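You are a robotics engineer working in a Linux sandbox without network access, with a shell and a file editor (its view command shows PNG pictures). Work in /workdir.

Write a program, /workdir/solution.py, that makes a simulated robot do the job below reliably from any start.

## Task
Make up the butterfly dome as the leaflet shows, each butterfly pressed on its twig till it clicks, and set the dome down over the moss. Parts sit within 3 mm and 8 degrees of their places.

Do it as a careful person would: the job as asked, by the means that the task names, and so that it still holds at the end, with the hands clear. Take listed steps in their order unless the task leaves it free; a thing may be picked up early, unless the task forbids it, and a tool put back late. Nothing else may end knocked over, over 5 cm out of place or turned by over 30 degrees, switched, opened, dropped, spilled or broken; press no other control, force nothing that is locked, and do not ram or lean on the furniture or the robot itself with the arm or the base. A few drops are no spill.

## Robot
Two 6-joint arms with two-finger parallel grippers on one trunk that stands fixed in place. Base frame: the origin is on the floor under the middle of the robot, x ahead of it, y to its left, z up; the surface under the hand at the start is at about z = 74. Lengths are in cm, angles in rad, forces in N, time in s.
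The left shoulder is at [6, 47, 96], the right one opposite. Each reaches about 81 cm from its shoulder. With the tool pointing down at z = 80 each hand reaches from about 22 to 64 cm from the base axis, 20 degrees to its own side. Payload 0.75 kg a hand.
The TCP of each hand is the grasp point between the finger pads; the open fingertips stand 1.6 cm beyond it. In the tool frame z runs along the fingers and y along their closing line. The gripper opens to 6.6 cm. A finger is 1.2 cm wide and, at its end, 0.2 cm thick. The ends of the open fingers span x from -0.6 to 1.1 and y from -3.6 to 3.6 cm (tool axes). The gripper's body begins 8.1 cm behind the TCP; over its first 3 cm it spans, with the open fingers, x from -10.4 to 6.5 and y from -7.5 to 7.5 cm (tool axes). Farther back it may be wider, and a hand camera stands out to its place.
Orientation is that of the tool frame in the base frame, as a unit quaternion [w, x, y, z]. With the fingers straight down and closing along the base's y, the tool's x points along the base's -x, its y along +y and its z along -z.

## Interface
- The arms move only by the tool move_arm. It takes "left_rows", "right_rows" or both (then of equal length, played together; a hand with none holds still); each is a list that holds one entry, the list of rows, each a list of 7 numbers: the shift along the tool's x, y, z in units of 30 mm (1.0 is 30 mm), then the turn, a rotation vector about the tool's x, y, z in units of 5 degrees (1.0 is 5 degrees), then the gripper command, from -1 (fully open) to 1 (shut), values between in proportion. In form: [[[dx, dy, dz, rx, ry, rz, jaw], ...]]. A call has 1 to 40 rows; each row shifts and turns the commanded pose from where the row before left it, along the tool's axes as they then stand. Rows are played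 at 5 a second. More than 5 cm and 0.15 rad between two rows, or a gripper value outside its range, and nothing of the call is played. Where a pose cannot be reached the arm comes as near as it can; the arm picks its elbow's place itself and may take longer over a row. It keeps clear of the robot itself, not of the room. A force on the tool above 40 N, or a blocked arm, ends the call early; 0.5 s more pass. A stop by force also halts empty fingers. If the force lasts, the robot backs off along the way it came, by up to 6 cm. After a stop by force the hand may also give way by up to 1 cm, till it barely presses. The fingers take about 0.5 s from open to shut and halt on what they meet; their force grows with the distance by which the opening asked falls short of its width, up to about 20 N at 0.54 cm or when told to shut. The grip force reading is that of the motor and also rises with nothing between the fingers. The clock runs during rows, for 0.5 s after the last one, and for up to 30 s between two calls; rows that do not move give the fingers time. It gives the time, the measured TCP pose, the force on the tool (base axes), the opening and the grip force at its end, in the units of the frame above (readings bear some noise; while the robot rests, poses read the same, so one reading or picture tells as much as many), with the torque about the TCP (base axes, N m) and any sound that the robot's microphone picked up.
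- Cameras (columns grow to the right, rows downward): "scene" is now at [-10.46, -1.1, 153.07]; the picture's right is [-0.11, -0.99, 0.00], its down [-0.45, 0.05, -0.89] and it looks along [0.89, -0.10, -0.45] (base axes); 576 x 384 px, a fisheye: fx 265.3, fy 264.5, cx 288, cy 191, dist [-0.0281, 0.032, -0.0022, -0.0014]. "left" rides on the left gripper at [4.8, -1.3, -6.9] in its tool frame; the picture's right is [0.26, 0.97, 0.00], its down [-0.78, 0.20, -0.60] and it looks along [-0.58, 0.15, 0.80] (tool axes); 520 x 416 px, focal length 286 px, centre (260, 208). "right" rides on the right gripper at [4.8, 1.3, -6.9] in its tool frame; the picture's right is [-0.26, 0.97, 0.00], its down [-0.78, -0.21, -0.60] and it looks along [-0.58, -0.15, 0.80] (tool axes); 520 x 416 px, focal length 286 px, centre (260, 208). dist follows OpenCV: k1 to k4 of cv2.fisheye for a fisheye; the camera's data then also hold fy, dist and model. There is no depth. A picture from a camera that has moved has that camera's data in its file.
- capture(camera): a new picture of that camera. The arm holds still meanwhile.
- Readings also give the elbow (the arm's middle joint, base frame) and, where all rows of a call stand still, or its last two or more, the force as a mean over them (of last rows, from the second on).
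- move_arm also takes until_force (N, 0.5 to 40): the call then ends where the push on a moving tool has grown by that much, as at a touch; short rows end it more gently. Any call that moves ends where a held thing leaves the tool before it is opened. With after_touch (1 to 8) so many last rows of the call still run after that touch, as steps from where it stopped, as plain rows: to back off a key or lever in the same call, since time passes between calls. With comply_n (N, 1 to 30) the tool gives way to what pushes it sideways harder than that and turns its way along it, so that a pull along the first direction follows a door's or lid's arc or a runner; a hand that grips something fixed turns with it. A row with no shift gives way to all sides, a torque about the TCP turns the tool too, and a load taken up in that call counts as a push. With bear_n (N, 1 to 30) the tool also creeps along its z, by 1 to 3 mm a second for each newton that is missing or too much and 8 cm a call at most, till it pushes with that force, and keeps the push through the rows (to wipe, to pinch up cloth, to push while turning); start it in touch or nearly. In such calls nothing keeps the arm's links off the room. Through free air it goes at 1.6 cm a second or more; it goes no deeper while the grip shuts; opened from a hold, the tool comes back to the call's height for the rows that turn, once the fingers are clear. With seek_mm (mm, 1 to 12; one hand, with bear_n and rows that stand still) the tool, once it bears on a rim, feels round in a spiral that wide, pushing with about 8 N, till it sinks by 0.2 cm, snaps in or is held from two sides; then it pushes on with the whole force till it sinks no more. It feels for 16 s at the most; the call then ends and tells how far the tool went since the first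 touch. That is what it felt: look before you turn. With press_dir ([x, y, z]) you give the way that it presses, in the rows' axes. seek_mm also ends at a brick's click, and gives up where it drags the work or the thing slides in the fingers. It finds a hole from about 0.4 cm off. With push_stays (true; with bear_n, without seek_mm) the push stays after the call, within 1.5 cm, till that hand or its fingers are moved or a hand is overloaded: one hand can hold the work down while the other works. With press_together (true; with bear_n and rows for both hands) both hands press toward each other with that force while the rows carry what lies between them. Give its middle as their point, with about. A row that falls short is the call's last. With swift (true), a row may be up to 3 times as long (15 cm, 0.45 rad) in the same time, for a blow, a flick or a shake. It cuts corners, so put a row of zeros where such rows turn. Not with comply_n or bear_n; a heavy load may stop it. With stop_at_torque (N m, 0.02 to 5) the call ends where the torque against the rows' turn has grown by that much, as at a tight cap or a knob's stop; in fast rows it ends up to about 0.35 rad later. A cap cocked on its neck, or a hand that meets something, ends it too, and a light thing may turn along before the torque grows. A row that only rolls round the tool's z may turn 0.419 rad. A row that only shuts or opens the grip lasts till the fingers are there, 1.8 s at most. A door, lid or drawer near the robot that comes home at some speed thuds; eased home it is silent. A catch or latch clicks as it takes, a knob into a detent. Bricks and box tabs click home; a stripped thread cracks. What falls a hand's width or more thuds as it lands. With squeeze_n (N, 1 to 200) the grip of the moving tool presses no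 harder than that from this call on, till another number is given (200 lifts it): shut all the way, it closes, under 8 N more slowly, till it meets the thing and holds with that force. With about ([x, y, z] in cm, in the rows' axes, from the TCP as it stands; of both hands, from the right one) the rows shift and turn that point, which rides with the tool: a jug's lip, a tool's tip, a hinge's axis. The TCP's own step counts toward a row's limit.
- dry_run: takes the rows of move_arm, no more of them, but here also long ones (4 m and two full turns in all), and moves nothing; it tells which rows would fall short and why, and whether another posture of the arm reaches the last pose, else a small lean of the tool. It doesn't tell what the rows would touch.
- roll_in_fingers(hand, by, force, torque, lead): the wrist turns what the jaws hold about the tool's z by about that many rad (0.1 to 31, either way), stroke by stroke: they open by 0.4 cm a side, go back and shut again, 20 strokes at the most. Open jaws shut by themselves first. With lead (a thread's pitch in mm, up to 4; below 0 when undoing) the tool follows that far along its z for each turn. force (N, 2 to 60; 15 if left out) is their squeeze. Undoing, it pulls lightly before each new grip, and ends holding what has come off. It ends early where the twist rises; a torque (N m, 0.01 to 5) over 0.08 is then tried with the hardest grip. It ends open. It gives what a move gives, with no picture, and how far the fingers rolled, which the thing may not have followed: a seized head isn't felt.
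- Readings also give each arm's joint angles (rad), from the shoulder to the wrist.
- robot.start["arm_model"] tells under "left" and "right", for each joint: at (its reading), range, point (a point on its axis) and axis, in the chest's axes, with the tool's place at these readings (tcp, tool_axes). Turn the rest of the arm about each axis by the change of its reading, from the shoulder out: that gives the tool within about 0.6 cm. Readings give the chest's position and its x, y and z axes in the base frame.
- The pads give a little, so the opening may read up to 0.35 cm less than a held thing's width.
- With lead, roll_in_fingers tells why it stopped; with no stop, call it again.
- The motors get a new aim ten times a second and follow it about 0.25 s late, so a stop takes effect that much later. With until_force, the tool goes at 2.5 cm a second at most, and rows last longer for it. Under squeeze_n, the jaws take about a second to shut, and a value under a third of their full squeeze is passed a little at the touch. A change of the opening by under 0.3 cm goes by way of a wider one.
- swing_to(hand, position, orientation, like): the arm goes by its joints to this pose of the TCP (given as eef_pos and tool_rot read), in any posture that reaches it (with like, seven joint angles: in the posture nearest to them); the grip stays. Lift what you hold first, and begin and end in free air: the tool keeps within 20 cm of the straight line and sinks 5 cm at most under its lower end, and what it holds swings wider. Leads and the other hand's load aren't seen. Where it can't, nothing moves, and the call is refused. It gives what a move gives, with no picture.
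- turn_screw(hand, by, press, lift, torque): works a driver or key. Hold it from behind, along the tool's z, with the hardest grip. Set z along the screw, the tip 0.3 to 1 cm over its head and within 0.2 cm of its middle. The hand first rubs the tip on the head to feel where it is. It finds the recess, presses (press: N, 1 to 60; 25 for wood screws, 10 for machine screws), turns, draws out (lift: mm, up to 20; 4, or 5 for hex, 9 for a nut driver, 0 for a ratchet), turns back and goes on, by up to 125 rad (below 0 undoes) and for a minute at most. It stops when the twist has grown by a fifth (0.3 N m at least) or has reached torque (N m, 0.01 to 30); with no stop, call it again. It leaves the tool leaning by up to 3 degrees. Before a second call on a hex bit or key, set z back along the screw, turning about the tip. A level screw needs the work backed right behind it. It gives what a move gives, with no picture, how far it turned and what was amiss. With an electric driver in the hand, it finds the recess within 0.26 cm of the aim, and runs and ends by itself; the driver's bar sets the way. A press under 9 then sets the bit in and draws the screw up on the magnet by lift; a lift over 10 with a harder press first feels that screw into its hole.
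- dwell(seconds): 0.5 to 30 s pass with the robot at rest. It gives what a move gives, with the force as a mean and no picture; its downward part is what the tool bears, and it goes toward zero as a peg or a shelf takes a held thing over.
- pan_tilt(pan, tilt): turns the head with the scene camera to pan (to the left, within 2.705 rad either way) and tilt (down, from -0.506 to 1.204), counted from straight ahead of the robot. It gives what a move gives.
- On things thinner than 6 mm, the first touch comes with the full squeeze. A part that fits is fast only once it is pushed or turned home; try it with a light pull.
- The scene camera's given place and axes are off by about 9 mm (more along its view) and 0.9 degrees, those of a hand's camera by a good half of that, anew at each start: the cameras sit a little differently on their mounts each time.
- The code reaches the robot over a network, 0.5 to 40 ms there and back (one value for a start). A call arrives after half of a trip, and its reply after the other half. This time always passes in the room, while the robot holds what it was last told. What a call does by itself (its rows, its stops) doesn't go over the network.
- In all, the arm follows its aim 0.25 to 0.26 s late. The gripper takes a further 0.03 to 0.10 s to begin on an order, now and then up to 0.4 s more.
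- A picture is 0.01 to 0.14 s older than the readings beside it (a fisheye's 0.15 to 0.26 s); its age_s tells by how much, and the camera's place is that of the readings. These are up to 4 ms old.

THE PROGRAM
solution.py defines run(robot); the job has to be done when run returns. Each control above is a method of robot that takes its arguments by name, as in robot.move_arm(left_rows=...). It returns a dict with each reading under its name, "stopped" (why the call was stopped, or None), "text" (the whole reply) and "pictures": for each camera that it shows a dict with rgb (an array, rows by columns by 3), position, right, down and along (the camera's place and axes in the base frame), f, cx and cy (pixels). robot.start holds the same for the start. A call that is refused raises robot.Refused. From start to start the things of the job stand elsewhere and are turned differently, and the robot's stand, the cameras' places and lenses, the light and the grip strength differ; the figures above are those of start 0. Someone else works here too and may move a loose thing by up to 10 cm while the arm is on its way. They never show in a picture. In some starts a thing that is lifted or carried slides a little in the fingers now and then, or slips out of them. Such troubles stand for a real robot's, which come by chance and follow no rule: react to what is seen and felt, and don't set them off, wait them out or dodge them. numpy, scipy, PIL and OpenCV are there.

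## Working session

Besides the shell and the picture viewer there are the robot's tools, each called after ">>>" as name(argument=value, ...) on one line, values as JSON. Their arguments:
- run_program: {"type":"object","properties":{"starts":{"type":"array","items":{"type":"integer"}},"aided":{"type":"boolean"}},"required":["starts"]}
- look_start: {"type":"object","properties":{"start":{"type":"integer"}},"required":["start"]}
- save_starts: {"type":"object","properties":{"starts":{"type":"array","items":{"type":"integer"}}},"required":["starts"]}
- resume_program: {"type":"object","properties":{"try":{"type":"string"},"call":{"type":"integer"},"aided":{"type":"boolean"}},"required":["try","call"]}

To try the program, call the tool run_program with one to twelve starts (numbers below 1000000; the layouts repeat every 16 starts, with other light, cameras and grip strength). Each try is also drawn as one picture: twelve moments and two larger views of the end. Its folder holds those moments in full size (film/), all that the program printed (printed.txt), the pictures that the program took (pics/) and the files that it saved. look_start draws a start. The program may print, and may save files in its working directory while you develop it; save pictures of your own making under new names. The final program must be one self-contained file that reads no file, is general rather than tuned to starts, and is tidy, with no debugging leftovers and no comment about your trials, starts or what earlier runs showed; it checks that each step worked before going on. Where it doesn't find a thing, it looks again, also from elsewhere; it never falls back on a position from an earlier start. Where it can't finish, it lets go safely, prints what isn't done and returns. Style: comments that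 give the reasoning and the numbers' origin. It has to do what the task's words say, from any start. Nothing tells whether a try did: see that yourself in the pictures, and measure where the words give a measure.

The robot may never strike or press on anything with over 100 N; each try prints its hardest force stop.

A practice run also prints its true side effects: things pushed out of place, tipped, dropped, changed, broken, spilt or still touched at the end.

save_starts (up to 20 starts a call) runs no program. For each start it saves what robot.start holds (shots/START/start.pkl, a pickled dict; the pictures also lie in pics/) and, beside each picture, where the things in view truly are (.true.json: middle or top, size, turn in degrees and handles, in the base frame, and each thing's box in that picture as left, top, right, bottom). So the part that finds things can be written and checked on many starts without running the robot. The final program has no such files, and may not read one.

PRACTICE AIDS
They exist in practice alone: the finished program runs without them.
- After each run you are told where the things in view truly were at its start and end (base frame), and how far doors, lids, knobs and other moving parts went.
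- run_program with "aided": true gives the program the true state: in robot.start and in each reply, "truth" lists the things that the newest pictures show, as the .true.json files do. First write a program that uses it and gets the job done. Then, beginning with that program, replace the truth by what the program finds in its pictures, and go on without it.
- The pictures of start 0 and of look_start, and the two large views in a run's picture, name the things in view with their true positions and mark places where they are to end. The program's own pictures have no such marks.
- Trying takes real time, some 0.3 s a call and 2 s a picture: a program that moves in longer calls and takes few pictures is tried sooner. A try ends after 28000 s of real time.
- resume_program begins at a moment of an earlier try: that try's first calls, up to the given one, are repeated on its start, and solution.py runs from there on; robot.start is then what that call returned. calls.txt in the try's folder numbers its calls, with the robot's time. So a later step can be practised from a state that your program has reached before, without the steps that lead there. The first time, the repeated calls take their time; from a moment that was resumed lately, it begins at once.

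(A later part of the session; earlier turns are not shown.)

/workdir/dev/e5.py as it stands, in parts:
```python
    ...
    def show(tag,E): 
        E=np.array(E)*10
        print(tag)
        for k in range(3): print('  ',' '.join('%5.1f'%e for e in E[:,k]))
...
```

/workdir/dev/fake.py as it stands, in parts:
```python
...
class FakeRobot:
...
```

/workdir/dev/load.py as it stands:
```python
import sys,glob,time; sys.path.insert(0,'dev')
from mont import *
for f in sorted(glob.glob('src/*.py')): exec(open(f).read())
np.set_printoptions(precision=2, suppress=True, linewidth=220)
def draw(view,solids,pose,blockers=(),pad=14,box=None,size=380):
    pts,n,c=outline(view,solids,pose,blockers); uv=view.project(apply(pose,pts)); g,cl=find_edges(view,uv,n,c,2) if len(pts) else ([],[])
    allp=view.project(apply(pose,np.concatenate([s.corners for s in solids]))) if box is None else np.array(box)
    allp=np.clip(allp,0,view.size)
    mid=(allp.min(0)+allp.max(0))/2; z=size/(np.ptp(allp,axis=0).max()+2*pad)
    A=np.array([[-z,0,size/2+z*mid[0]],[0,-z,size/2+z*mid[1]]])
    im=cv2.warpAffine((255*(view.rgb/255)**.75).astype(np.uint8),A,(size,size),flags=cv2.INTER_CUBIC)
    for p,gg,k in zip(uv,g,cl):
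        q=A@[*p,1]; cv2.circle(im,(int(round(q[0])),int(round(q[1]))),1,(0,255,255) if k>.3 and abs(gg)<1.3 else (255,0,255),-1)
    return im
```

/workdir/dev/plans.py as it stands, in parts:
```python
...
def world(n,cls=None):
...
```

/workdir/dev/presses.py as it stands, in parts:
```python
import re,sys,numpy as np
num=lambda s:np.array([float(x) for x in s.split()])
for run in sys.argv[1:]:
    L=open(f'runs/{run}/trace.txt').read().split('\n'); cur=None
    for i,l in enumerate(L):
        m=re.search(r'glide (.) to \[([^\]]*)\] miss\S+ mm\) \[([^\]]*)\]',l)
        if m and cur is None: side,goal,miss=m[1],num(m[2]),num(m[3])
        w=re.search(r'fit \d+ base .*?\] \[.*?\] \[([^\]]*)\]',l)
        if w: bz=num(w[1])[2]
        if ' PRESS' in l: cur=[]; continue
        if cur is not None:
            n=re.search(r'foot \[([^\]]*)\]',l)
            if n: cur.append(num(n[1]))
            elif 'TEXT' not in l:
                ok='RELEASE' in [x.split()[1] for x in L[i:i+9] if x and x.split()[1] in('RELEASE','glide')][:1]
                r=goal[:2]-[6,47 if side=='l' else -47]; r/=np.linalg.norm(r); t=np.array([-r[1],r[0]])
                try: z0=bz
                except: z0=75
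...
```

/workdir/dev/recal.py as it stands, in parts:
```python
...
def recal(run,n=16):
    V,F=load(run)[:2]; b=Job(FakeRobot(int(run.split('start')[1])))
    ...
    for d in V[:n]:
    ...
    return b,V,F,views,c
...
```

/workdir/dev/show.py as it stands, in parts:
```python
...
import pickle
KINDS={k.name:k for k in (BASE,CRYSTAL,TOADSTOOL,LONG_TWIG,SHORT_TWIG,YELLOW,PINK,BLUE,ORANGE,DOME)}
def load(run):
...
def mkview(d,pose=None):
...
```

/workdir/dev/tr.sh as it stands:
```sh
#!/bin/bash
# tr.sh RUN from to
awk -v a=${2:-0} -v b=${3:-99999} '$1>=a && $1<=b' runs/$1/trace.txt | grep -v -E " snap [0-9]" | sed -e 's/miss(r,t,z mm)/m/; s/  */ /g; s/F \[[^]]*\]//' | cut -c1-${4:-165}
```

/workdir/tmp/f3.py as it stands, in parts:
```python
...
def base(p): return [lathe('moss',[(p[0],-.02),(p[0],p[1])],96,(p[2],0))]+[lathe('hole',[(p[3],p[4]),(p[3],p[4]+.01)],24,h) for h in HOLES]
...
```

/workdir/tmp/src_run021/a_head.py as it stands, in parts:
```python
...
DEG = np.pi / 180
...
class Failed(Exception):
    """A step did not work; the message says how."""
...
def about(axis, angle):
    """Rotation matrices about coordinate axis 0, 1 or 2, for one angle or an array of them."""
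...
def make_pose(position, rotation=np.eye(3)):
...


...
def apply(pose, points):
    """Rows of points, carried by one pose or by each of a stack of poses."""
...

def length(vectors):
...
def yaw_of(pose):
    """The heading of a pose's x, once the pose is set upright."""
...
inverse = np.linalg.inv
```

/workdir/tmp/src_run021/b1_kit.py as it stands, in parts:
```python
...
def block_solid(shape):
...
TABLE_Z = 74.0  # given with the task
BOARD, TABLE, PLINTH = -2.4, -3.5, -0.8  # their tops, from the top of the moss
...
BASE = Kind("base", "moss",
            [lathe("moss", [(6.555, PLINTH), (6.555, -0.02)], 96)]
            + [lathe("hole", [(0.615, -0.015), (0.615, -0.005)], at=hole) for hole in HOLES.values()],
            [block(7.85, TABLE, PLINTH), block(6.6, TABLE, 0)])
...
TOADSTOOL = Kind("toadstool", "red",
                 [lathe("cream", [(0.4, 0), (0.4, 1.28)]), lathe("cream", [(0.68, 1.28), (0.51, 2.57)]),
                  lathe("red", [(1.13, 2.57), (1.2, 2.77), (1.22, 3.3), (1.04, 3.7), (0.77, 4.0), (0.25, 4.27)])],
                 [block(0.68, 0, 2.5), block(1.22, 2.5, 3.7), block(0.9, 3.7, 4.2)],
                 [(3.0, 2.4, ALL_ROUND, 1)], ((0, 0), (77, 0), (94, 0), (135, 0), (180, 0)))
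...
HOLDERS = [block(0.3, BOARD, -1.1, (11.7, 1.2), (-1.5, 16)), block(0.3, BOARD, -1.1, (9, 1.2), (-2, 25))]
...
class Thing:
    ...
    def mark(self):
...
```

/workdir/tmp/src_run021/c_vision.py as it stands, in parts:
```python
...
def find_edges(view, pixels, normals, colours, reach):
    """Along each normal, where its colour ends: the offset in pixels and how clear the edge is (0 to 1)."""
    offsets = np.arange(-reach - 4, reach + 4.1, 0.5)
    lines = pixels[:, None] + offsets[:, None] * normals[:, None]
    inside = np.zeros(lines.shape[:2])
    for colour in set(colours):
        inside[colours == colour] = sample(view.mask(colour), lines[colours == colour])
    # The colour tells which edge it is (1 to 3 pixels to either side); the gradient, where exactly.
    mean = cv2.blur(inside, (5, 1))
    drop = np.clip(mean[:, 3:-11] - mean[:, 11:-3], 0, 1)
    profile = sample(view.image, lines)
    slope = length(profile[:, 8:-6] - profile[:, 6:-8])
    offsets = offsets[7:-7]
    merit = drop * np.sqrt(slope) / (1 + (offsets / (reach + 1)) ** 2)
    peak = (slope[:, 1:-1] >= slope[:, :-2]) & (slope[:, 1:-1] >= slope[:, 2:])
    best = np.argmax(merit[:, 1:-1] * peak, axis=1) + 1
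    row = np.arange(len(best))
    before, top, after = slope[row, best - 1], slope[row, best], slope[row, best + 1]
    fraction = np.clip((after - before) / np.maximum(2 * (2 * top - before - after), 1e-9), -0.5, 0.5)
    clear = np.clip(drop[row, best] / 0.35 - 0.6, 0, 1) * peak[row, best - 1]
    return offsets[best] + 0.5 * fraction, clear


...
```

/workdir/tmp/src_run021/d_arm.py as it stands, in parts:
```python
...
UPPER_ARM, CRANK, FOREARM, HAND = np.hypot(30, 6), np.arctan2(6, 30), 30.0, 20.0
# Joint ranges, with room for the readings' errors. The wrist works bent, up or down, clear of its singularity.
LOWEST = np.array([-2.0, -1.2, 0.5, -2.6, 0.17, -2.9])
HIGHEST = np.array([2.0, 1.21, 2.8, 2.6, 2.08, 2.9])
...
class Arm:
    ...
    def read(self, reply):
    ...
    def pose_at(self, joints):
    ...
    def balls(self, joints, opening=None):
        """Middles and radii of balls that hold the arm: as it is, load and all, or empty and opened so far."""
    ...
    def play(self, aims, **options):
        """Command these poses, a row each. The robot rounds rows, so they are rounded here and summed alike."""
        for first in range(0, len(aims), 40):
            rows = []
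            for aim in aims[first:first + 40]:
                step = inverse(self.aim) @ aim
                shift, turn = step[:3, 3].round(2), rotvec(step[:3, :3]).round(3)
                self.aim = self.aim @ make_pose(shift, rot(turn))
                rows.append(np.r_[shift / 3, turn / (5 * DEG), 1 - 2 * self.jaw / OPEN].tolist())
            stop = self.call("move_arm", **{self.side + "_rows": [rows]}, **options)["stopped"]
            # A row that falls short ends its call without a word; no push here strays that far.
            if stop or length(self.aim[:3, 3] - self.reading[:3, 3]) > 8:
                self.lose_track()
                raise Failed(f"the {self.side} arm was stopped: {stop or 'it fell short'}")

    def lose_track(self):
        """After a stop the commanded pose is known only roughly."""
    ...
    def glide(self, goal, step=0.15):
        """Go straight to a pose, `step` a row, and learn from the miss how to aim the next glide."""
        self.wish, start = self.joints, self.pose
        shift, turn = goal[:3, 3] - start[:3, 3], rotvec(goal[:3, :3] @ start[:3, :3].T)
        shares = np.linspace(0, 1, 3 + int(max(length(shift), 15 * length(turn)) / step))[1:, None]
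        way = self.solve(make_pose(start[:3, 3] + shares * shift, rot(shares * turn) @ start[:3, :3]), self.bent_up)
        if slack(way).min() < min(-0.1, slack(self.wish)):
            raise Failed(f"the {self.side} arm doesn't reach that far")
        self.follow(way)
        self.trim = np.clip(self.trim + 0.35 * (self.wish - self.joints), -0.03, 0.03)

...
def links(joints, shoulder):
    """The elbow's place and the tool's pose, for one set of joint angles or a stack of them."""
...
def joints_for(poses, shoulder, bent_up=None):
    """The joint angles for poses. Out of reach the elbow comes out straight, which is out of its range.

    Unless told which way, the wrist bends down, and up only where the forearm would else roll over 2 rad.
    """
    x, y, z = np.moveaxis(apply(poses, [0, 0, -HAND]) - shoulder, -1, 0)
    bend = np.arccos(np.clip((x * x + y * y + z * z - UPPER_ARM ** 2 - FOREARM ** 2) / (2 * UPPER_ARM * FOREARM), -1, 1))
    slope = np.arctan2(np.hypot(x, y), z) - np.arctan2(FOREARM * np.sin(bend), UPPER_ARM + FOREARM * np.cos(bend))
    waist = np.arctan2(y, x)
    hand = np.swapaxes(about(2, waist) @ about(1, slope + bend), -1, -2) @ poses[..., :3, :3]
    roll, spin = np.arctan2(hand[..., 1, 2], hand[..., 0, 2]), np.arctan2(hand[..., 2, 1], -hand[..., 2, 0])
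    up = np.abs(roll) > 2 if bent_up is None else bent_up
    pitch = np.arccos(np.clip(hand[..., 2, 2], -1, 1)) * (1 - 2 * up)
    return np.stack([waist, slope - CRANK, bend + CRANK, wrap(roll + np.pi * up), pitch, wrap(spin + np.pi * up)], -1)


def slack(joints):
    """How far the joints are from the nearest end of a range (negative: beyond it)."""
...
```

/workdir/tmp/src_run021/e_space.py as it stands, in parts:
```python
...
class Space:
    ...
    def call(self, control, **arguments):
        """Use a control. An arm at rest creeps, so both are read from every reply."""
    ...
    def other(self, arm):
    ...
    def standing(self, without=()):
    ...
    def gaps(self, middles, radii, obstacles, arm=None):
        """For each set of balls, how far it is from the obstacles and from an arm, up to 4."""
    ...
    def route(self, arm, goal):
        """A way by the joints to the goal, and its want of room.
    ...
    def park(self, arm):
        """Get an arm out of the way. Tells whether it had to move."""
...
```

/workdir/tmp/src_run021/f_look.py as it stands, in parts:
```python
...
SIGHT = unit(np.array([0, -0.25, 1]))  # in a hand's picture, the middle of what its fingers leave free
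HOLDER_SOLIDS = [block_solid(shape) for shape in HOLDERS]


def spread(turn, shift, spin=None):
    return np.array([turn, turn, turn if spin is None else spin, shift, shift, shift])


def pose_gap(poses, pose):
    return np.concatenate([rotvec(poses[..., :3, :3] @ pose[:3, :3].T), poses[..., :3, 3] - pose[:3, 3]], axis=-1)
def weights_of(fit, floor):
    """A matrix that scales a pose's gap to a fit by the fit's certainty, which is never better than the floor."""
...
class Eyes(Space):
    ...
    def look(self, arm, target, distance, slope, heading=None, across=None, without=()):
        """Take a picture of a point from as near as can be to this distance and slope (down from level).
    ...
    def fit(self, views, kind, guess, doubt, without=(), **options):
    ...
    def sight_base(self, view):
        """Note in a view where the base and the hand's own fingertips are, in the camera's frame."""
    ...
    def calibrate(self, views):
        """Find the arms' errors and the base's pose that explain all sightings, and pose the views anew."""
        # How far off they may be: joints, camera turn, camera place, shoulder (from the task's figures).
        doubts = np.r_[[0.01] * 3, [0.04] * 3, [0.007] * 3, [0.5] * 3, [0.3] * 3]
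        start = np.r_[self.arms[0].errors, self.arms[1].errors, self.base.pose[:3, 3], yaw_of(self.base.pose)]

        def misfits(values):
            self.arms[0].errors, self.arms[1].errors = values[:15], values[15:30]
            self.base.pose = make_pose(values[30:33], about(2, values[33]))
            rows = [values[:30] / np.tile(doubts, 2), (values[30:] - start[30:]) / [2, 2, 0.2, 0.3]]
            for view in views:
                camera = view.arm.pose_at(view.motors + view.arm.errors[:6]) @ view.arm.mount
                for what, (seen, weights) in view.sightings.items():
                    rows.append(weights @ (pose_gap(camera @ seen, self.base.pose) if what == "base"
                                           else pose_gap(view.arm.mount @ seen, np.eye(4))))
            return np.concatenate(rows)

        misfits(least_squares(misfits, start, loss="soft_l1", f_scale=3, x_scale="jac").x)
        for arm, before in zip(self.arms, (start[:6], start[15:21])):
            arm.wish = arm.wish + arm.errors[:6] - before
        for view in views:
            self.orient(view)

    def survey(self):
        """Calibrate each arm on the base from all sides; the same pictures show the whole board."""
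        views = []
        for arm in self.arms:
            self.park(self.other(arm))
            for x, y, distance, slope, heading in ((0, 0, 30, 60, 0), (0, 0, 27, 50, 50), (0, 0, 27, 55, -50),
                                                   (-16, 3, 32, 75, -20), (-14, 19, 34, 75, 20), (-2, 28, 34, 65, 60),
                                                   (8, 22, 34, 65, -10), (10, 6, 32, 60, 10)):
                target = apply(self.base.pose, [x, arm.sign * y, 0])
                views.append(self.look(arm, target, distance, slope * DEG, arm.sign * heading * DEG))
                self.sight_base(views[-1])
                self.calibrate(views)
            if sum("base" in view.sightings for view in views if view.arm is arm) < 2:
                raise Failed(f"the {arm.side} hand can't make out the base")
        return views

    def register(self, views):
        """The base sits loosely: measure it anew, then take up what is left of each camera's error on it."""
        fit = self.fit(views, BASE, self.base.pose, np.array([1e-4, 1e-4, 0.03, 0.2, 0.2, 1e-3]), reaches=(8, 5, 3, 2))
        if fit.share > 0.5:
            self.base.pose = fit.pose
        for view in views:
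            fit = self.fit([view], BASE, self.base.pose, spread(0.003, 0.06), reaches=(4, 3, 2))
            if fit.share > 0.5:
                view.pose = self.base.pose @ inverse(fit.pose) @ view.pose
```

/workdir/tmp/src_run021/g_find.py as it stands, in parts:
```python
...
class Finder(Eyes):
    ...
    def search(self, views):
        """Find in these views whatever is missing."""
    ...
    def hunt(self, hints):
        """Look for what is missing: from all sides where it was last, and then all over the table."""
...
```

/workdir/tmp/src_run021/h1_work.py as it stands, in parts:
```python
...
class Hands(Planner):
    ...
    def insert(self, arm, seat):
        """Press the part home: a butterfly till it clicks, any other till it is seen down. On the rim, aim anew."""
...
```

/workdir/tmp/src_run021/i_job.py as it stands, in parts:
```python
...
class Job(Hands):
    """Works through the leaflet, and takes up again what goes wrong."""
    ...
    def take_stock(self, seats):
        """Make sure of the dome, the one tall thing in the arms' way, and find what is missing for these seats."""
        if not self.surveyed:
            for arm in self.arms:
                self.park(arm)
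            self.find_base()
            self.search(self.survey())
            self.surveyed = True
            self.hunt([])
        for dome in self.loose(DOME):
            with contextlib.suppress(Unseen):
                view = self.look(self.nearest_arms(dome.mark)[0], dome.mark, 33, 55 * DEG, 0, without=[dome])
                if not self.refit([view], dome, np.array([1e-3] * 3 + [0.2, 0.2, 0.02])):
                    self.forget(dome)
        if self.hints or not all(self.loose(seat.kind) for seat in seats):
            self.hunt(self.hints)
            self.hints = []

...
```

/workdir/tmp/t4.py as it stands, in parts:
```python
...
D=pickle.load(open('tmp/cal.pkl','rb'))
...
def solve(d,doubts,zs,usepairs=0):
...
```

```bash
cd /workdir; cat > tmp/ed1.py <<'E'
import sys; sys.path.insert(0,'dev'); from ed import Ed
with Ed('src/c_vision.py') as e:
    e.rep('''    offsets = offsets[7:-7]
''','''    # Grey on grey has no colour to tell by; there a step in brightness counts, for less.
    grey = np.isin(colours, ("cream", "black"))
    drop[grey] = np.maximum(drop, np.minimum(4 * slope / (length(profile[:, 7:-7]) + 0.15), 0.4))[grey]
    offsets = offsets[7:-7]
''')
with Ed('src/d_arm.py') as e:
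    e.rep('LOWEST = np.array([-2.0, -1.2, 0.5,','LOWEST = np.array([-2.0, -1.2, 0.42,')
    e.rep('''            stop = self.call("move_arm", **{self.side + "_rows": [rows]}, **options)["stopped"]
            # A row that falls short ends its call without a word; no push here strays that far.
            if stop or length(self.aim[:3, 3] - self.reading[:3, 3]) > 8:
                self.lose_track()
                raise Failed(f"the {self.side} arm was stopped: {stop or 'it fell short'}")
''','''            reply = self.call("move_arm", **{self.side + "_rows": [rows]}, **options)
            # No push here leaves the hand as much as 8 behind its command.
            if reply["stopped"] or "out of reach" in reply["text"] or length(self.aim[:3, 3] - self.reading[:3, 3]) > 8:
                self.lose_track()
                raise Failed(f"the {self.side} arm was stopped: {reply['stopped'] or 'it fell short'}")
''')
    e.rep('''        if slack(way).min() < min(-0.1, slack(self.wish)):
''','''        if slack(way).min() < min(-0.11, slack(self.wish)) or length((self.pose_at(way[-1]) - goal)[:3, 3]) > 0.5:
''')
    e.rep('''    """The joint angles for poses. Out of reach the elbow comes out straight, which is out of its range.
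''','''    """The joint angles for poses. Out of reach the elbow comes out all but straight, which is out of its range.
''')
    e.rep('''    bend = np.arccos(np.clip((x * x + y * y + z * z - UPPER_ARM ** 2 - FOREARM ** 2) / (2 * UPPER_ARM * FOREARM), -1, 1))
''','''    cosine = (x * x + y * y + z * z - UPPER_ARM ** 2 - FOREARM ** 2) / (2 * UPPER_ARM * FOREARM)
    bend = np.arccos(np.clip(cosine, -1, 0.992))
''')
with Ed('src/f_look.py') as e:
    e.rep('''(values[30:] - start[30:]) / [2, 2, 0.2, 0.3]]''','''(values[30:] - start[30:]) / [2, 2, 0.05, 0.3]]''')
    e.rep('''        start = np.r_[self.arms[0].errors, self.arms[1].errors, self.base.pose[:3, 3], yaw_of(self.base.pose)]
''','''        start = np.r_[self.arms[0].errors, self.arms[1].errors,
                      self.base.pose[:2, 3], TABLE_Z - TABLE, yaw_of(self.base.pose)]
''')
    e.cut('    def register(self, views):',None,'''    def register(self, views):
        """Make the views agree on the base, which sits loosely; each camera has some millimetres of error left.

        The first view that shows the base tells where it is now, with all that stands on it.
        """
        fits = [(view, self.fit([view], BASE, self.base.pose, spread(0.002, 0.2, 0.03))) for view in views]
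        fits = [(view, fit.pose) for view, fit in fits if fit.share > 0.5 and fit.hits[0] > 40]
        for _, pose in fits[:1]:
            slide = make_pose([*pose[:2, 3], self.base.pose[2, 3]], about(2, yaw_of(pose))) @ inverse(self.base.pose)
            for thing in self.standing() + [self.base]:
                if length(thing.pose[:2, 3] - pose[:2, 3]) < 7:
                    thing.pose = slide @ thing.pose
        for view, pose in fits:
            view.pose = self.base.pose @ inverse(pose) @ view.pose
''')
E
python3 tmp/ed1.py
cat > tmp/t6.py <<'E'
import sys; args=sys.argv[1:]; sys.argv=sys.argv[:1]; __name__='x'; runs=args
exec(open('dev/recal.py').read())
for run in runs:
    V,F=load(run)[:2]; b=Job(FakeRobot(int(run.split('start')[1]))); out=[]
    idx=[i for i,f in enumerate(F) if f['kind']=='base' and len(f['views'])==2]
    for i in idx[::max(1,len(idx)//30)]:
        f=F[i]; b.base=Thing(BASE,f['guess']); b.things=[Thing(KINDS[k],p) for k,p in f['others']]
        vs=[mkview(V[n],p) for n,p in f['views']]
        fs=[b.fit([v],BASE,b.base.pose,spread(.002,.2,.03)) for v in vs]
        sd=[np.sqrt(np.diag(inverse(x.information+np.diag(1/spread(.002,.2,.03)**2)))) for x in fs]
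        out.append('%s %.0f/%d %.0f/%d d%.0f y%.0f sd%.0f,%.0f'%(F[i+3]['kind'][:2] if F[i+3]['kind']!='base' else '',100*fs[0].share,fs[0].counts[0],100*fs[1].share,fs[1].counts[0],100*length(fs[0].pose[:3,3]-fs[1].pose[:3,3]),10*np.degrees(yaw_of(fs[0].pose)-yaw_of(fs[1].pose)),100*length(sd[0][3:]),100*length(sd[1][3:])))
    print(run,' | '.join(out))
E
python3 tmp/t6.py 021_start11 021_start15 021_start0
```

```text
021_start11 cr 99/157 91/362 d32 y-4 sd3,3 | cr 97/139 91/366 d40 y-2 sd3,3 | cr 94/146 85/307 d39 y6 sd3,5 | to 97/290 81/242 d37 y2 sd1,8 | to 96/310 81/236 d39 y-6 sd1,8 | to 96/313 82/237 d32 y5 sd1,8 | to 95/298 82/252 d23 y-1 sd1,8 | to 86/212 87/295 d51 y-1 sd3,5 | to 74/186 87/283 d54 y-0 sd3,5 | to 82/166 90/302 d49 y-3 sd4,4 | to 79/158 89/299 d53 y-8 sd4,4 | to 76/206 89/293 d48 y2 sd2,4 | to 74/217 88/291 d51 y3 sd2,4 | to 84/199 90/302 d43 y2 sd3,4 | to 91/232 81/243 d53 y18 sd2,7 | to 87/243 80/229 d44 y-2 sd2,8 | to 90/237 81/235 d42 y20 sd2,7 | to 93/222 73/232 d42 y12 sd2,8 | to 72/151 93/361 d54 y2 sd5,3 | to 88/131 87/311 d50 y-7 sd4,4 | to 78/161 89/303 d46 y3 sd4,4 | to 80/171 91/304 d52 y7 sd4,4 | to 81/154 87/305 d47 y2 sd4,4 | to 98/333 87/209 d37 y2 sd1,8 | to 92/313 86/306 d46 y-6 sd2,4 | lo 92/120 85/339 d33 y-7 sd5,4 | sh 90/251 87/328 d38 y-5 sd2,4 | sh 93/197 94/192 d30 y3 sd2,7 | sh 81/161 84/124 d29 y-2 sd5,4 | do 0/0 0/0 d0 y0 sd35,35 | do 13/127 0/41 d0 y1 sd22,35
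021_start15 cr 96/56 94/386 d14 y5 sd11,3 | cr 94/108 94/382 d21 y6 sd4,3 | cr 93/165 96/318 d18 y6 sd2,3 | cr 94/108 94/385 d22 y7 sd4,3 | cr 95/55 92/393 d12 y11 sd12,3 | cr 93/88 92/388 d21 y4 sd6,3 | cr 96/115 93/389 d23 y10 sd4,3 | cr 92/156 94/361 d22 y9 sd2,3 | cr 79/204 96/304 d26 y-3 sd2,3 | cr 92/364 95/117 d21 y-6 sd3,4 | to 97/237 87/315 d23 y3 sd2,4 | to 95/297 92/283 d28 y6 sd1,4 | to 94/297 94/242 d29 y4 sd1,5 | to 89/298 94/271 d29 y-4 sd4,2 | to 94/303 80/220 d28 y11 sd1,7 | to 97/309 82/197 d29 y-4 sd2,7 | to 97/258 83/167 d33 y2 sd2,9 | to 90/336 77/194 d31 y-5 sd2,8 | lo 0/0 88/300 d12 y4 sd35,3 | lo 0/0 88/288 d4 y-0 sd35,3 | lo 17/3 89/266 d10 y1 sd24,3 | lo 91/265 0/0 d4 y1 sd3,35 | sh 92/73 85/191 d28 y-3 sd4,7 | sh 84/108 84/171 d31 y-7 sd3,8 | sh 87/60 86/191 d21 y10 sd6,7 | sh 88/80 87/173 d18 y13 sd11,8 | sh 78/50 92/142 d23 y-6 sd8,8 | sh 91/140 86/180 d32 y-23 sd3,7 | lo 78/18 85/221 d20 y-7 sd19,4 | lo 94/34 83/216 d17 y-1 sd8,4 | lo 90/21 86/221 d10 y-4 sd16,3 | lo 100/21 87/224 d13 y-2 sd16,3 | lo 92/52 87/208 d15 y-10 sd8,4 | lo 100/40 90/207 d16 y-10 sd15,3 | sh 94/158 89/248 d21 y2 sd2,4 | sh 96/163 88/248 d24 y1 sd2,4 | sh 95/151 89/228 d24 y5 sd2,4 | sh 94/163 88/234 d24 y-1 sd2,4 | ye 84/32 92/194 d23 y-0 sd15,4 | ye 87/38 91/192 d19 y-0 sd11,4 | sh 94/186 93/74 d21 y-5 sd4,7 | pi 89/122 90/128 d42 y-2 sd3,4 | pi 90/113 89/129 d41 y6 sd3,4 | sh 90/126 85/150 d39 y-3 sd4,3 | bl 17/2 74/46 d13 y0 sd29,19 | bl 83/11 86/42 d25 y1 sd21,19 | lo 100/19 90/42 d30 y0 sd20,19 | or 0/0 73/55 d20 y-0 sd35,15 | or 42/7 83/54 d19 y-0 sd27,15 | lo 94/50 93/14 d41 y-1 sd16,21 | do 0/0 97/197 d25 y-10 sd35,6 | do 0/0 30/70 d1 y-0 sd35,24 | do 0/0 97/98 d4 y-1 sd35,13 | do 0/0 90/88 d1 y0 sd35,16 | do 0/0 30/102 d4 y0 sd35,21 | do 21/104 0/0 d11 y0 sd21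,35
021_start0 cr 96/162 93/360 d11 y2 sd3,3 | cr 92/162 90/357 d11 y1 sd2,3 | cr 99/137 93/365 d6 y0 sd3,3 | cr 95/159 93/361 d7 y2 sd2,3 | cr 91/205 94/341 d6 y-2 sd1,3 | cr 91/163 93/344 d5 y-2 sd3,3 | to 99/224 90/304 d5 y2 sd2,4 | to 97/236 91/289 d10 y-1 sd1,4 | to 98/237 90/301 d7 y2 sd2,4 | to 96/231 91/287 d5 y-2 sd1,4 | to 95/311 90/262 d11 y5 sd1,5 | to 93/251 91/292 d7 y3 sd2,4 | to 95/273 82/224 d11 y5 sd2,7 | to 95/285 88/213 d11 y8 sd2,7 | to 95/281 81/226 d11 y12 sd1,7 | to 95/284 87/209 d7 y1 sd1,7 | to 92/285 84/226 d12 y11 sd1,7 | to 95/276 90/210 d14 y10 sd1,7 | to 97/266 87/184 d11 y4 sd2,8 | to 92/326 89/220 d11 y16 sd2,6 | lo 96/45 89/254 d7 y4 sd12,5 | lo 100/59 91/248 d10 y7 sd7,5 | lo 95/44 91/234 d12 y4 sd7,5 | lo 100/49 91/232 d10 y8 sd10,5 | sh 96/156 89/191 d8 y6 sd3,7 | sh 95/153 92/185 d7 y9 sd2,7 | sh 99/140 91/164 d16 y3 sd2,7 | sh 95/154 90/193 d8 y6 sd2,7 | sh 96/124 93/171 d9 y6 sd3,7 | sh 95/76 100/147 d18 y7 sd3,7 | sh 93/177 91/179 d13 y5 sd2,7 | lo 88/49 85/241 d11 y6 sd12,5 | lo 92/90 84/237 d11 y-3 sd5,6 | lo 92/92 87/227 d15 y-1 sd4,6 | lo 96/67 87/237 d14 y-7 sd6,5 | lo 93/76 86/235 d8 y-3 sd6,6 | lo 82/91 86/229 d18 y-1 sd3,6 | lo 94/71 88/224 d16 y0 sd7,6 | sh 85/161 93/223 d4 y-6 sd2,5 | sh 93/164 98/219 d7 y-6 sd2,5 | sh 97/187 96/202 d13 y-1 sd2,5 | sh 89/214 94/213 d14 y-2 sd3,5 | ye 92/101 88/133 d16 y3 sd4,4 | ye 100/106 86/136 d13 y8 sd3,4 | sh 91/115 81/149 d16 y11 sd4,4 | pi 90/119 70/102 d19 y-0 sd3,5 | pi 91/142 68/111 d17 y-3 sd2,4 | sh 74/111 90/173 d18 y1 sd4,3 | bl 100/22 77/43 d9 y0 sd18,19 | bl 92/37 90/39 d7 y3 sd14,19 | lo 87/45 79/38 d7 y1 sd17,20 | or 0/0 83/53 d27 y0 sd35,15 | or 0/0 85/54 d6 y0 sd35,15 | lo 84/58 42/6 d7 y0 sd14,28 | do 0/0 94/190 d29 y5 sd35,6 | do 0/0 84/82 d4 y1 sd35,18 | do 0/0 9/90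 d2 y-0 sd35,27 | do 12/90 0/0 d4 y0 sd27,35
```

```bash
cd /workdir; cat >> tmp/t4.py <<'E'
def withpairs(d,ks):
    d=dict(d); d['views']=list(d['views'])
    for k in ks:
        for side,m,seen,info,sh in d['pairs'][k]:
            class F: information=info
            d['views'].append((side,m,{'base':(seen,weights_of(F,spread(.002,.03)))}))
    return d
for ks in ([0],[0,1]):
    R=[solve(withpairs(d,ks),base,.05) for d in D.values()]
    print(ks,'cost',np.array([r[0] for r in R]).round(0),'gap',np.array([r[1] for r in R]),'deg',np.array([r[2] for r in R]).round(1),'err',np.array([length(r[3]) for r in R]))
E
sed -i "s/^for name,db,zs in .*/for name,db,zs in (('z.05',base,.05),):/" tmp/t4.py; python3 tmp/t4.py
```

```text
z.05 cost [42. 46. 42. 47. 41. 44. 41. 30. 30.] gap [0.12 0.19 0.13 0.16 0.14 0.3  0.13 0.17 0.25] deg [0.7 0.8 1.  0.7 0.9 1.1 0.8 0.5 0.6] err [0.72 0.62 0.12 0.7  0.94 0.3  0.34 0.56 0.27]
[0] cost [44. 50. 45. 54. 46. 50. 45. 33. 32.] gap [0.1  0.14 0.11 0.09 0.13 0.13 0.12 0.07 0.1 ] deg [0.7 0.8 1.  0.7 0.7 0.9 0.7 0.4 0.6] err [0.72 0.63 0.18 0.63 0.97 0.29 0.35 0.5  0.23]
[0, 1] cost [44. 51. 47. 68. 55. 76. 49. 34. 44.] gap [0.09 0.11 0.11 0.09 0.13 0.13 0.15 0.07 0.09] deg [0.7 0.8 1.  0.7 0.6 0.9 0.6 0.4 0.6] err [0.73 0.65 0.21 0.64 0.97 0.29 0.34 0.48 0.17]
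```

```bash
cd /workdir; cat > tmp/ed2.py <<'E'
import sys; sys.path.insert(0,'dev'); from ed import Ed
with Ed('src/f_look.py') as e:
    e.cut('    def survey(self):',None,'''    def survey(self, arms, stops, views=()):
        """Calibrate the arms on the base from these stops and the earlier views. Gives all the views."""
        views = list(views)
        for arm in arms:
            self.park(self.other(arm))
            for x, y, distance, slope, heading in stops:
                target = apply(self.base.pose, [x, arm.sign * y, 0])
                with contextlib.suppress(Unseen):
                    views.append(self.look(arm, target, distance, slope * DEG, arm.sign * heading * DEG))
                    self.sight_base(views[-1])
                    self.calibrate(views)
            if sum("base" in view.sightings for view in views if view.arm is arm) < 2:
                raise Failed(f"the {arm.side} hand can't make out the base")
        return views

    def move_base(self, pose, reach):
        """Give the base a new pose, and with it all that stands within reach of its middle."""
        change = pose @ inverse(self.base.pose)
        for thing in self.standing() + [self.base]:
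            if length(thing.pose[:2, 3] - pose[:2, 3]) < reach:
                thing.pose = change @ thing.pose

    def register(self, views):
        """The base sits loosely: measure it anew, then take up what is left of each camera's error on it."""
        fit = self.fit(views, BASE, self.base.pose, np.array([1e-4, 1e-4, 0.03, 0.2, 0.2, 1e-3]))
        if fit.share > 0.5:
            self.move_base(fit.pose, 7)
        for view in views:
            fit = self.fit([view], BASE, self.base.pose, spread(0.003, 0.1))
            if fit.share > 0.5:
                view.pose = self.base.pose @ inverse(fit.pose) @ view.pose
''')
    e.rep('''            self.base.pose = make_pose(values[30:33], about(2, values[33]))
''','''            base = make_pose(values[30:33], about(2, values[33]))
''')
    e.rep('pose_gap(camera @ seen, self.base.pose) if','pose_gap(camera @ seen, base) if')
    e.rep('''        misfits(least_squares(misfits, start, loss="soft_l1", f_scale=3, x_scale="jac").x)
''','''        best = least_squares(misfits, start, loss="soft_l1", f_scale=3, x_scale="jac").x
        self.arms[0].errors, self.arms[1].errors = best[:15], best[15:30]
        self.move_base(make_pose(best[30:33], about(2, best[33])), np.inf)
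''')
    e.rep('''HOLDER_SOLIDS = [block_solid(shape) for shape in HOLDERS]
''','''HOLDER_SOLIDS = [block_solid(shape) for shape in HOLDERS]
# Where the left hand looks to calibrate itself; the right one mirrors it. Each stop is a point in the base's
# frame, the distance, and slope and heading in degrees. The far stops also show the whole board; the near
# ones are like the postures of the work, and safe only once it is known where the parts stand.
FAR_STOPS = [(0, 0, 30, 60, 0), (0, 0, 27, 50, 50), (0, 0, 27, 55, -50), (-16, 3, 32, 75, -20),
             (-14, 19, 34, 75, 20), (-2, 28, 34, 65, 60), (8, 22, 34, 65, -10), (10, 6, 32, 60, 10)]
NEAR_STOPS = [(0, 0, 17, 35, 0), (0, 0, 18, 50, 25)]
''')
with Ed('src/i_job.py') as e:
    e.rep('''            self.search(self.survey())
            self.surveyed = True
            self.hunt([])
''','''            views = self.survey(self.arms, FAR_STOPS)
            self.search(views)
            self.hunt([])
            self.survey(self.arms[::-1], NEAR_STOPS, views)
            self.surveyed = True
''')
E
python3 tmp/ed2.py; dev/tr.sh 021_start14 236 275 150 | grep -v glide | head -30; dev/tr.sh 021_start14 560 720 150 | grep -E "fit.*(twig|base)|WATCH|FAIL" | head -50
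```

```text
244 travel left [ 33.35 35.22 111.64] tilt -3 head -23 miss [ 0.17 -0.13 -0.22] q [-0.4 -0.15 1.55 0. 1.8 0. ] call 120
251 TEXT ['heard: thud']
251 travel right [32.05 1.92 83.61] tilt 30 head 58 miss [-0.08 0.09 0.03] q [ 1.1 0.55 1.64 -0.1 0.43 0.16] call 121
251 fit 28 toadstool [0.02] [119] [33.47 4.1 75.05] lean 0.2 yaw -2 moved [-0.05 -0.19 -0.01] | truth err [-4.53 -3.3 1.08] tilt 73 yaw 9.0
251 FAILED the toadstool isn't where it was
251 RELEASE call 122
257 FORGET toadstool
264 travel right [ 46.74 -26.54 111.56] tilt 12 head 37 miss [-0.16 -0.06 -0.3 ] q [ 0.45 0.21 1.13 0.04 1.6 -0.19] call 127
264 fit 29 dome [0.73] [55] [ 57.31 -21.01 74.96] lean 0.2 yaw 1 moved [-0.04 -0.02 -0. ] | truth err [ 0.54 0.48 -0.09] tilt 0 yaw 0.0
267 travel right [ 33.63 -35.22 111.77] tilt -3 head 23 miss [ 0.1 0.05 -0.05] q [ 0.4 -0.15 1.55 0. 1.8 0. ] call 129
272 travel left [ 28.19 12.65 101.5 ] tilt 5 head -67 miss [-0.12 0.24 -0.2 ] q [-0.98 0.11 1.58 -0.02 1.36 0.19] call 130
560 POST_WATCHER call 286
570 fit 81 base [0.08 0.91] [ 1 236] [49.95 -1.17 77.32] lean 0.0 yaw 1 moved [-0.06 -0.18 -0. ] 
570 fit 82 base [0.08] [2] [49.94 -1.16 77.3 ] lean 0.0 yaw 1 moved [-0.01 0.01 -0.01] 
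570 fit 84 long twig [0.98 0.66] [189 96] [52.68 -4. 79.83] lean 2.8 yaw -142 moved [ 0.03 -0.02 0.03] | truth err [ 0.59 0.34 -0.18] tilt 4 yaw 227.0
570 WATCH offset [0.17 0.21 3.71] lean 2.8
575 fit 85 base [0.08 0.91] [ 2 234] [49.98 -1.17 77.32] lean 0.0 yaw 2 moved [ 0.03 -0. -0. ] 
575 fit 86 base [0.08] [3] [49.97 -1.16 77.31] lean 0.0 yaw 2 moved [-0.01 0.01 -0.01] 
575 fit 88 long twig [0.97 0.77] [185 93] [52.53 -4.3 78.13] lean 0.3 yaw -142 moved [ 0. -0.01 -0. ] | truth err [ 0.63 0.32 -0.07] tilt 2 yaw 227.0
575 WATCH offset [-0.04 -0.1 2.02] lean 0.3
595 fit 89 base [0. 0.91] [ 2 233] [49.96 -1.18 77.32] lean 0.0 yaw 1 moved [-0.02 -0.02 -0. ] 
595 fit 90 base [0.] [2] [49.95 -1.18 77.31] lean 0.0 yaw 1 moved [-0.01 0.01 -0.01] 
595 fit 92 long twig [0.94 0.72] [179 96] [52.42 -3.99 79.51] lean 2.3 yaw -141 moved [-0.22 0.22 0.01] | truth err [ 0.55 0.37 -0.1 ] tilt 1 yaw 228.
595 WATCH offset [-0.09 0.24 3.39] lean 2.3
600 fit 93 base [0.08 0.89] [ 2 231] [49.96 -1.18 77.32] lean 0.0 yaw 1 moved [-0. 0.01 -0. ] 
600 fit 94 base [0.08] [2] [49.95 -1.17 77.31] lean 0.0 yaw 1 moved [-0. 0. -0.] 
600 fit 96 long twig [0.92 0.87] [186 94] [52.51 -4.17 78.4 ] lean 0.5 yaw -145 moved [ 0. -0. 0.] | truth err [ 0.57 0.36 -0.1 ] tilt 1 yaw 228.0
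600 WATCH offset [-0. 0.07 2.28] lean 0.5
615 fit 97 base [0. 0.9] [ 1 234] [49.97 -1.2 77.32] lean 0.0 yaw 1 moved [ 0.01 -0.02 -0. ] 
615 fit 98 base [0.08] [1] [49.95 -1.19 77.3 ] lean 0.0 yaw 1 moved [-0.02 0.01 -0.02] 
615 fit 100 long twig [0.87 0.82] [186 95] [52.57 -4.22 79.16] lean 1.5 yaw -141 moved [-0.2 0.28 0.01] | truth err [ 0.51 0.36 -0.14] tilt 1 yaw 228.
615 WATCH offset [0.07 0.05 3.04] lean 1.5
618 fit 101 base [0.08 0.91] [ 2 232] [49.97 -1.2 77.32] lean 0.0 yaw 1 moved [-0. -0. -0.] 
618 fit 102 base [0.08] [2] [49.96 -1.2 77.31] lean 0.0 yaw 1 moved [-0.01 0. -0.01] 
618 fit 104 long twig [0.89 0.82] [174 95] [52.56 -4.09 78.14] lean 0.3 yaw -144 moved [-0.01 -0.03 0.01] | truth err [ 0.58 0.4 -0.16] tilt 0 yaw 228
618 WATCH offset [0.06 0.18 2.02] lean 0.3
630 fit 105 base [0. 0.89] [ 1 233] [49.97 -1.22 77.32] lean 0.0 yaw 1 moved [ 0. -0.02 -0. ] 
630 fit 106 base [0.08] [1] [49.96 -1.21 77.3 ] lean 0.0 yaw 1 moved [-0.02 0. -0.01] 
630 fit 108 long twig [0.85 0.82] [166 99] [52.48 -4.31 79.3 ] lean 1.1 yaw -145 moved [-0.19 0.21 -0. ] | truth err [ 0.54 0.33 -0.1 ] tilt 1 yaw 229
630 WATCH offset [-0.04 -0.03 3.18] lean 1.1
634 fit 109 base [0. 0.89] [ 1 231] [49.98 -1.2 77.32] lean 0.0 yaw 1 moved [ 0.01 0.01 -0. ] 
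634 fit 110 base [0.08] [1] [49.96 -1.2 77.3 ] lean 0.0 yaw 1 moved [-0.02 0. -0.02] 
634 fit 112 long twig [0.84 0.87] [176 97] [52.54 -3.98 78.26] lean 0.4 yaw -142 moved [-0.01 0.02 0. ] | truth err [ 0.55 0.39 -0.14] tilt 0 yaw 229.
634 WATCH offset [0.01 0.28 2.15] lean 0.4
650 fit 113 base [0. 0.92] [ 0 233] [49.97 -1.17 77.32] lean 0.0 yaw 1 moved [-0.01 0.03 -0. ] 
650 fit 114 base [0.] [0] [49.97 -1.17 77.32] lean 0.0 yaw 1 moved [0. 0. 0.] 
650 fit 116 long twig [0.79 0.83] [157 102] [52.64 -4.18 79.4 ] lean 1.5 yaw -145 moved [-0.25 0.21 0.01] | truth err [ 0.52 0.33 -0.1 ] tilt 1 yaw 22
650 WATCH offset [0.14 0.06 3.28] lean 1.5
654 fit 117 base [0. 0.91] [ 0 233] [49.97 -1.18 77.32] lean 0.0 yaw 1 moved [-0. -0.01 -0. ] 
654 fit 118 base [0.] [0] [49.97 -1.18 77.32] lean 0.0 yaw 1 moved [0. 0. 0.] 
654 fit 120 long twig [0.75 0.76] [168 100] [52.69 -4.27 78.58] lean 0.6 yaw -142 moved [ 0. 0.03 -0. ] | truth err [ 0.55 0.41 -0.12] tilt 0 yaw 229.
654 WATCH offset [ 0.17 -0.04 2.46] lean 0.6
670 fit 121 base [0. 0.89] [ 0 232] [49.98 -1.18 77.32] lean 0.0 yaw 1 moved [ 0.01 -0.01 -0. ] 
670 fit 122 base [0.] [0] [49.98 -1.18 77.32] lean 0.0 yaw 1 moved [0. 0. 0.] 
670 fit 124 long twig [0.77 0.87] [144 103] [52.53 -4.12 79.18] lean 4.7 yaw -145 moved [-0.42 0.42 0.03] | truth err [ 0.57 0.38 -0.14] tilt 5 yaw 23
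670 WATCH offset [0.03 0.14 3.06] lean 4.7
674 fit 125 base [0. 0.88] [ 0 232] [49.98 -1.18 77.32] lean 0.0 yaw 0 moved [ 0. 0. -0.] 
674 fit 126 base [0.] [0] [49.98 -1.18 77.32] lean 0.0 yaw 0 moved [0. 0. 0.] 
674 fit 128 long twig [0.71 0.88] [140 104] [52.53 -4.11 78.38] lean 0.4 yaw -146 moved [0.01 0.02 0. ] | truth err [ 0.49 0.39 -0.12] tilt 0 yaw 230.
674 WATCH offset [0.02 0.15 2.26] lean 0.4
688 fit 129 base [0. 0.91] [ 0 232] [49.98 -1.19 77.32] lean 0.0 yaw 1 moved [ 0. -0.01 -0. ] 
```

```bash
cd /workdir; python3 - <<'E'
import sys; sys.argv=sys.argv[:1]; __name__='x'
exec(open('dev/show.py').read())
V,F=load('021_start14')[:2]
for i,d in enumerate(V):
    if 200<d['t']<275: print(i,d['side'],d['t'],[(t['centre'],t['tilt']) for t in d['truth'] if t['name']=='toadstool' and t['centre'][1]<15])
print(F[88]['views'][0][0],F[88]['views'][1][0])
n=F[88]['views'][0][0]
ims=[cv2.imdecode(V[k]['png'],1)[::-1,::-1] for k in (n,n+1,F[28]['views'][0][0])]
cv2.imwrite('tmp/show.png',np.hstack(ims)[...,::-1])
E
dev/tr.sh 021_start14 515 571 150 | grep -E "PLAN|travel"; python3 dev/presses.py 021_start14 | sed -n 5,16p | cut -c1-150
```

```text
26 left 204.1 [([33.1, 4.0, 77.2], 0)]
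27 right 204.1 [([33.1, 4.0, 77.2], 0)]
28 left 220.3 [([33.1, 4.0, 77.2], 0)]
29 right 220.3 [([33.1, 4.0, 77.2], 0)]
30 left 228.7 [([33.1, 4.0, 77.2], 0)]
31 right 228.7 [([33.1, 4.0, 77.2], 0)]
32 right 234.6 [([33.1, 4.0, 77.2], 0)]
33 right 251.4 [([38.0, 7.4, 76.1], 73)]
34 right 263.8 [([38.0, 7.4, 76.1], 73)]
35 left 271.8 [([38.0, 7.4, 76.1], 73)]
72 73
515 travel right [ 46.67 -26.59 111.56] tilt 12 head 37 miss [-0.13 0.11 -0.25] q [ 0.45 0.21 1.13 0.04 1.6 -0.19] call 269
515 PLAN long twig in the rear right hole from [51.29 14.89 79.52] 0.93 left [51.25 14.98 82.79] tilt 35 head -55 long twi 0.3s
515 PLAN long twig in the rear right hole from [39.31 14.84 79.52] 0.95 left [39.3 14.71 82.79] tilt 35 head 84 long twi 0.4s
519 travel right [ 33.63 -35.22 111.77] tilt -3 head 23 miss [ 0.01 -0.18 0.06] q [ 0.4 -0.15 1.55 0. 1.8 0. ] call 271
532 travel left [38.97 11.55 87.29] tilt 35 head 84 miss [-0.03 -0.1 0.08] q [-0.97 0.9 0.87 0.4 1.84 -2.43] call 273
560 travel left [52.34 -3.92 86.96] tilt 38 head -49 miss [0.03 0.04 0.39] q [-0.83 0.91 0.9 -0.01 0.67 0.03] call 286
570 travel right [ 45.47 -15.29 87.38] tilt 40 head 63 miss [-0.12 -0.04 -0.12] q [ 0.54 0.36 1.92 0.97 0.42 -1.37] call 288
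-- r -0.4 -0.4 | (-14 -7 0) (-10 -7 0) (+5 -6 -0) (-3 -7 -6) (-13 -7 -9) (-18 -8 -12) (-13 -10 -12) (+2 -7 -12)
-- l -0.1 -1.2 | (-13 -1 1) (-11 -1 1) (-4 -0 1) (+7 -3 1)
-- l +0.3 +0.3 | (+10 +2 3) (+5 -9 1) (+15 -8 1) (+28 -9 1) (+44 -8 1) (+47 -8 1)
-- l +0.2 +0.1 | (-4 -4 3) (-2 -4 3) (+6 -3 1) (+17 -2 1) (+31 -3 1) (+40 -3 1)
-- l +0.1 -0.2 | (+6 -0 4) (-3 -3 2) (+11 -2 1) (+15 -1 1) (+21 -2 1) (+39 -0 1)
-- l -1.6 -0.3 | (-17 -4 1) (-7 -0 1) (+18 -1 1) (+30 +1 0) (+47 +4 0)
-- l -0.1 -0.1 | (-5 -5 5) (-14 -2 1) (-5 -1 1) (+9 -4 1) (+23 -2 1) (+33 -3 1) (+41 -1 1)
-- l +0.3 -0.1 | (+3 -10 6) (-1 -9 3) (-5 -6 0) (+1 -8 1) (+14 -10 0) (+20 -10 1) (+34 -8 1)
OK l +0.1 -1.0 | (-11 -1 3) (-5 +0 1) (+6 +13 0) (+2 +14 -3) (+7 +14 -3) (+8 +15 -5) (+6 +12 -8) (+3 +14 -12)
OK l +0.5 +0.6 | (+7 +6 6) (+10 +6 4) (+23 +2 5) (+5 +3 0) (+9 +2 -0) (+10 -4 -3) (+9 -1 -4) (+11 -0 -6)
-- l -0.3 +0.5 | (+10 +1 5) (+10 -3 3) (+35 -4 3) (+38 -6 1) (+49 -6 1) (+42 -7 1) (+44 -8 1)
OK l -0.2 -0.2 | (-9 -7 4) (-4 -3 2) (+3 -1 -0) (+1 -1 -4) (+4 -3 -6) (+2 -2 -9) (+4 -1 -10) (+4 -0 -12)
```

View /workdir/tmp/show.png

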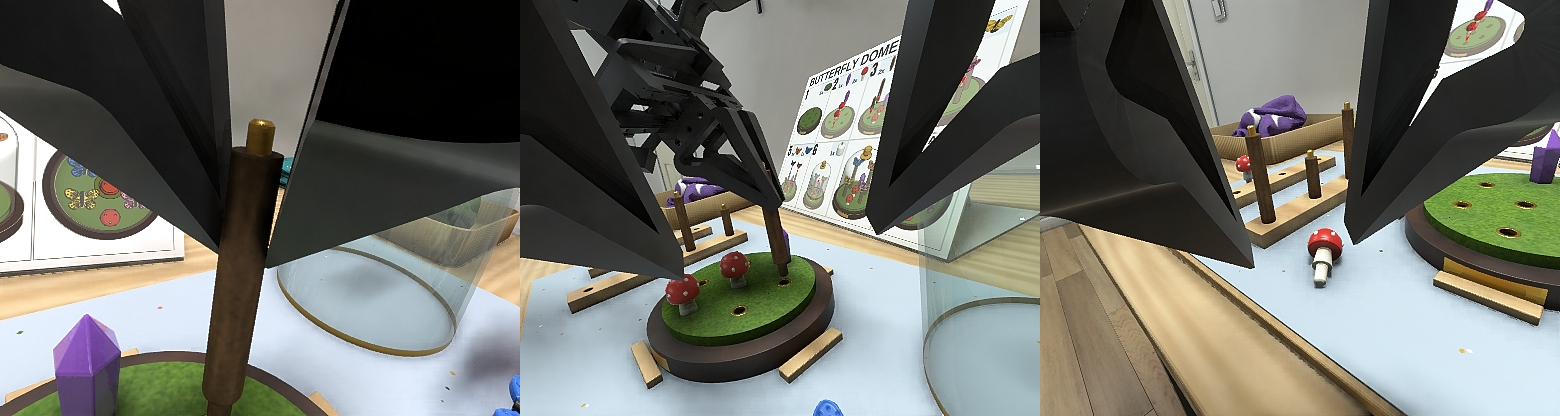

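```bash
cd /workdir; dev/tr.sh 021_start14 229 236 150 | grep -E "travel|PLAN"; python3 - <<'E'
import sys,re; sys.argv=sys.argv[:1]; __name__='x'
exec(open('dev/plans.py').read())
b=world(14); arm=b.arms[1]
L=[l for l in open('runs/021_start14/trace.txt') if 'travel right' in l and 229<int(l.split()[0])<252]
q=[np.array(re.search(r'q \[([^\]]*)\]',l)[1].split(),float) for l in L]
for a,j in ((b.arms[0],b.arms[0].parked),(arm,q[0])): a.reading=links(j,a.given_shoulder)[1]; a.wish=j
arm.jaw=arm.opening=3.4
way,want=b.route(arm,q[1]); th=min((t for t in b.things if t.kind is TOADSTOOL),key=lambda t:t.mark[1])
m,r=arm.balls(way); print(want,b.gaps(m,r,[(th.pose,th.kind.blocks)]).round(1)); print(arm.pose_at(way)[-8:,:3,3])
E
```

```text
235 travel right [ 46.7 -26.58 111.56] tilt 12 head 37 miss [ 0.13 0.04 -0.19] q [ 0.45 0.21 1.13 0.04 1.6 -0.19] call 117
235 PLAN toadstool in the middle hole from [33.52 4.29 78.48] 0.84 right [33.5 4.25 78.84] tilt 30 head 58 toadstoo 0.2s
235 PLAN toadstool in the middle hole from [45.72 27.03 78.35] 0.81 left [45.72 26.99 78.71] tilt 30 head 91 toadstoo 0.2s
-0.8963617700343876 [4.  4.  4.  4.  4.  4.  4.  4.  4.  4.  4.  4.  4.  4.  4.  4.  4.  4.  4.  4.  4.  4.  4.  4.  4.  4.  4.  4.  3.8 3.4]
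[[38.98 -3.02 89.97]
 [38.06 -2.21 89.04]
 [37.11 -1.44 88.13]
 [36.12 -0.7  87.22]
 [35.09 -0.   86.33]
 [34.02  0.65 85.45]
 [32.92  1.26 84.58]
 [31.79  1.83 83.72]]
```

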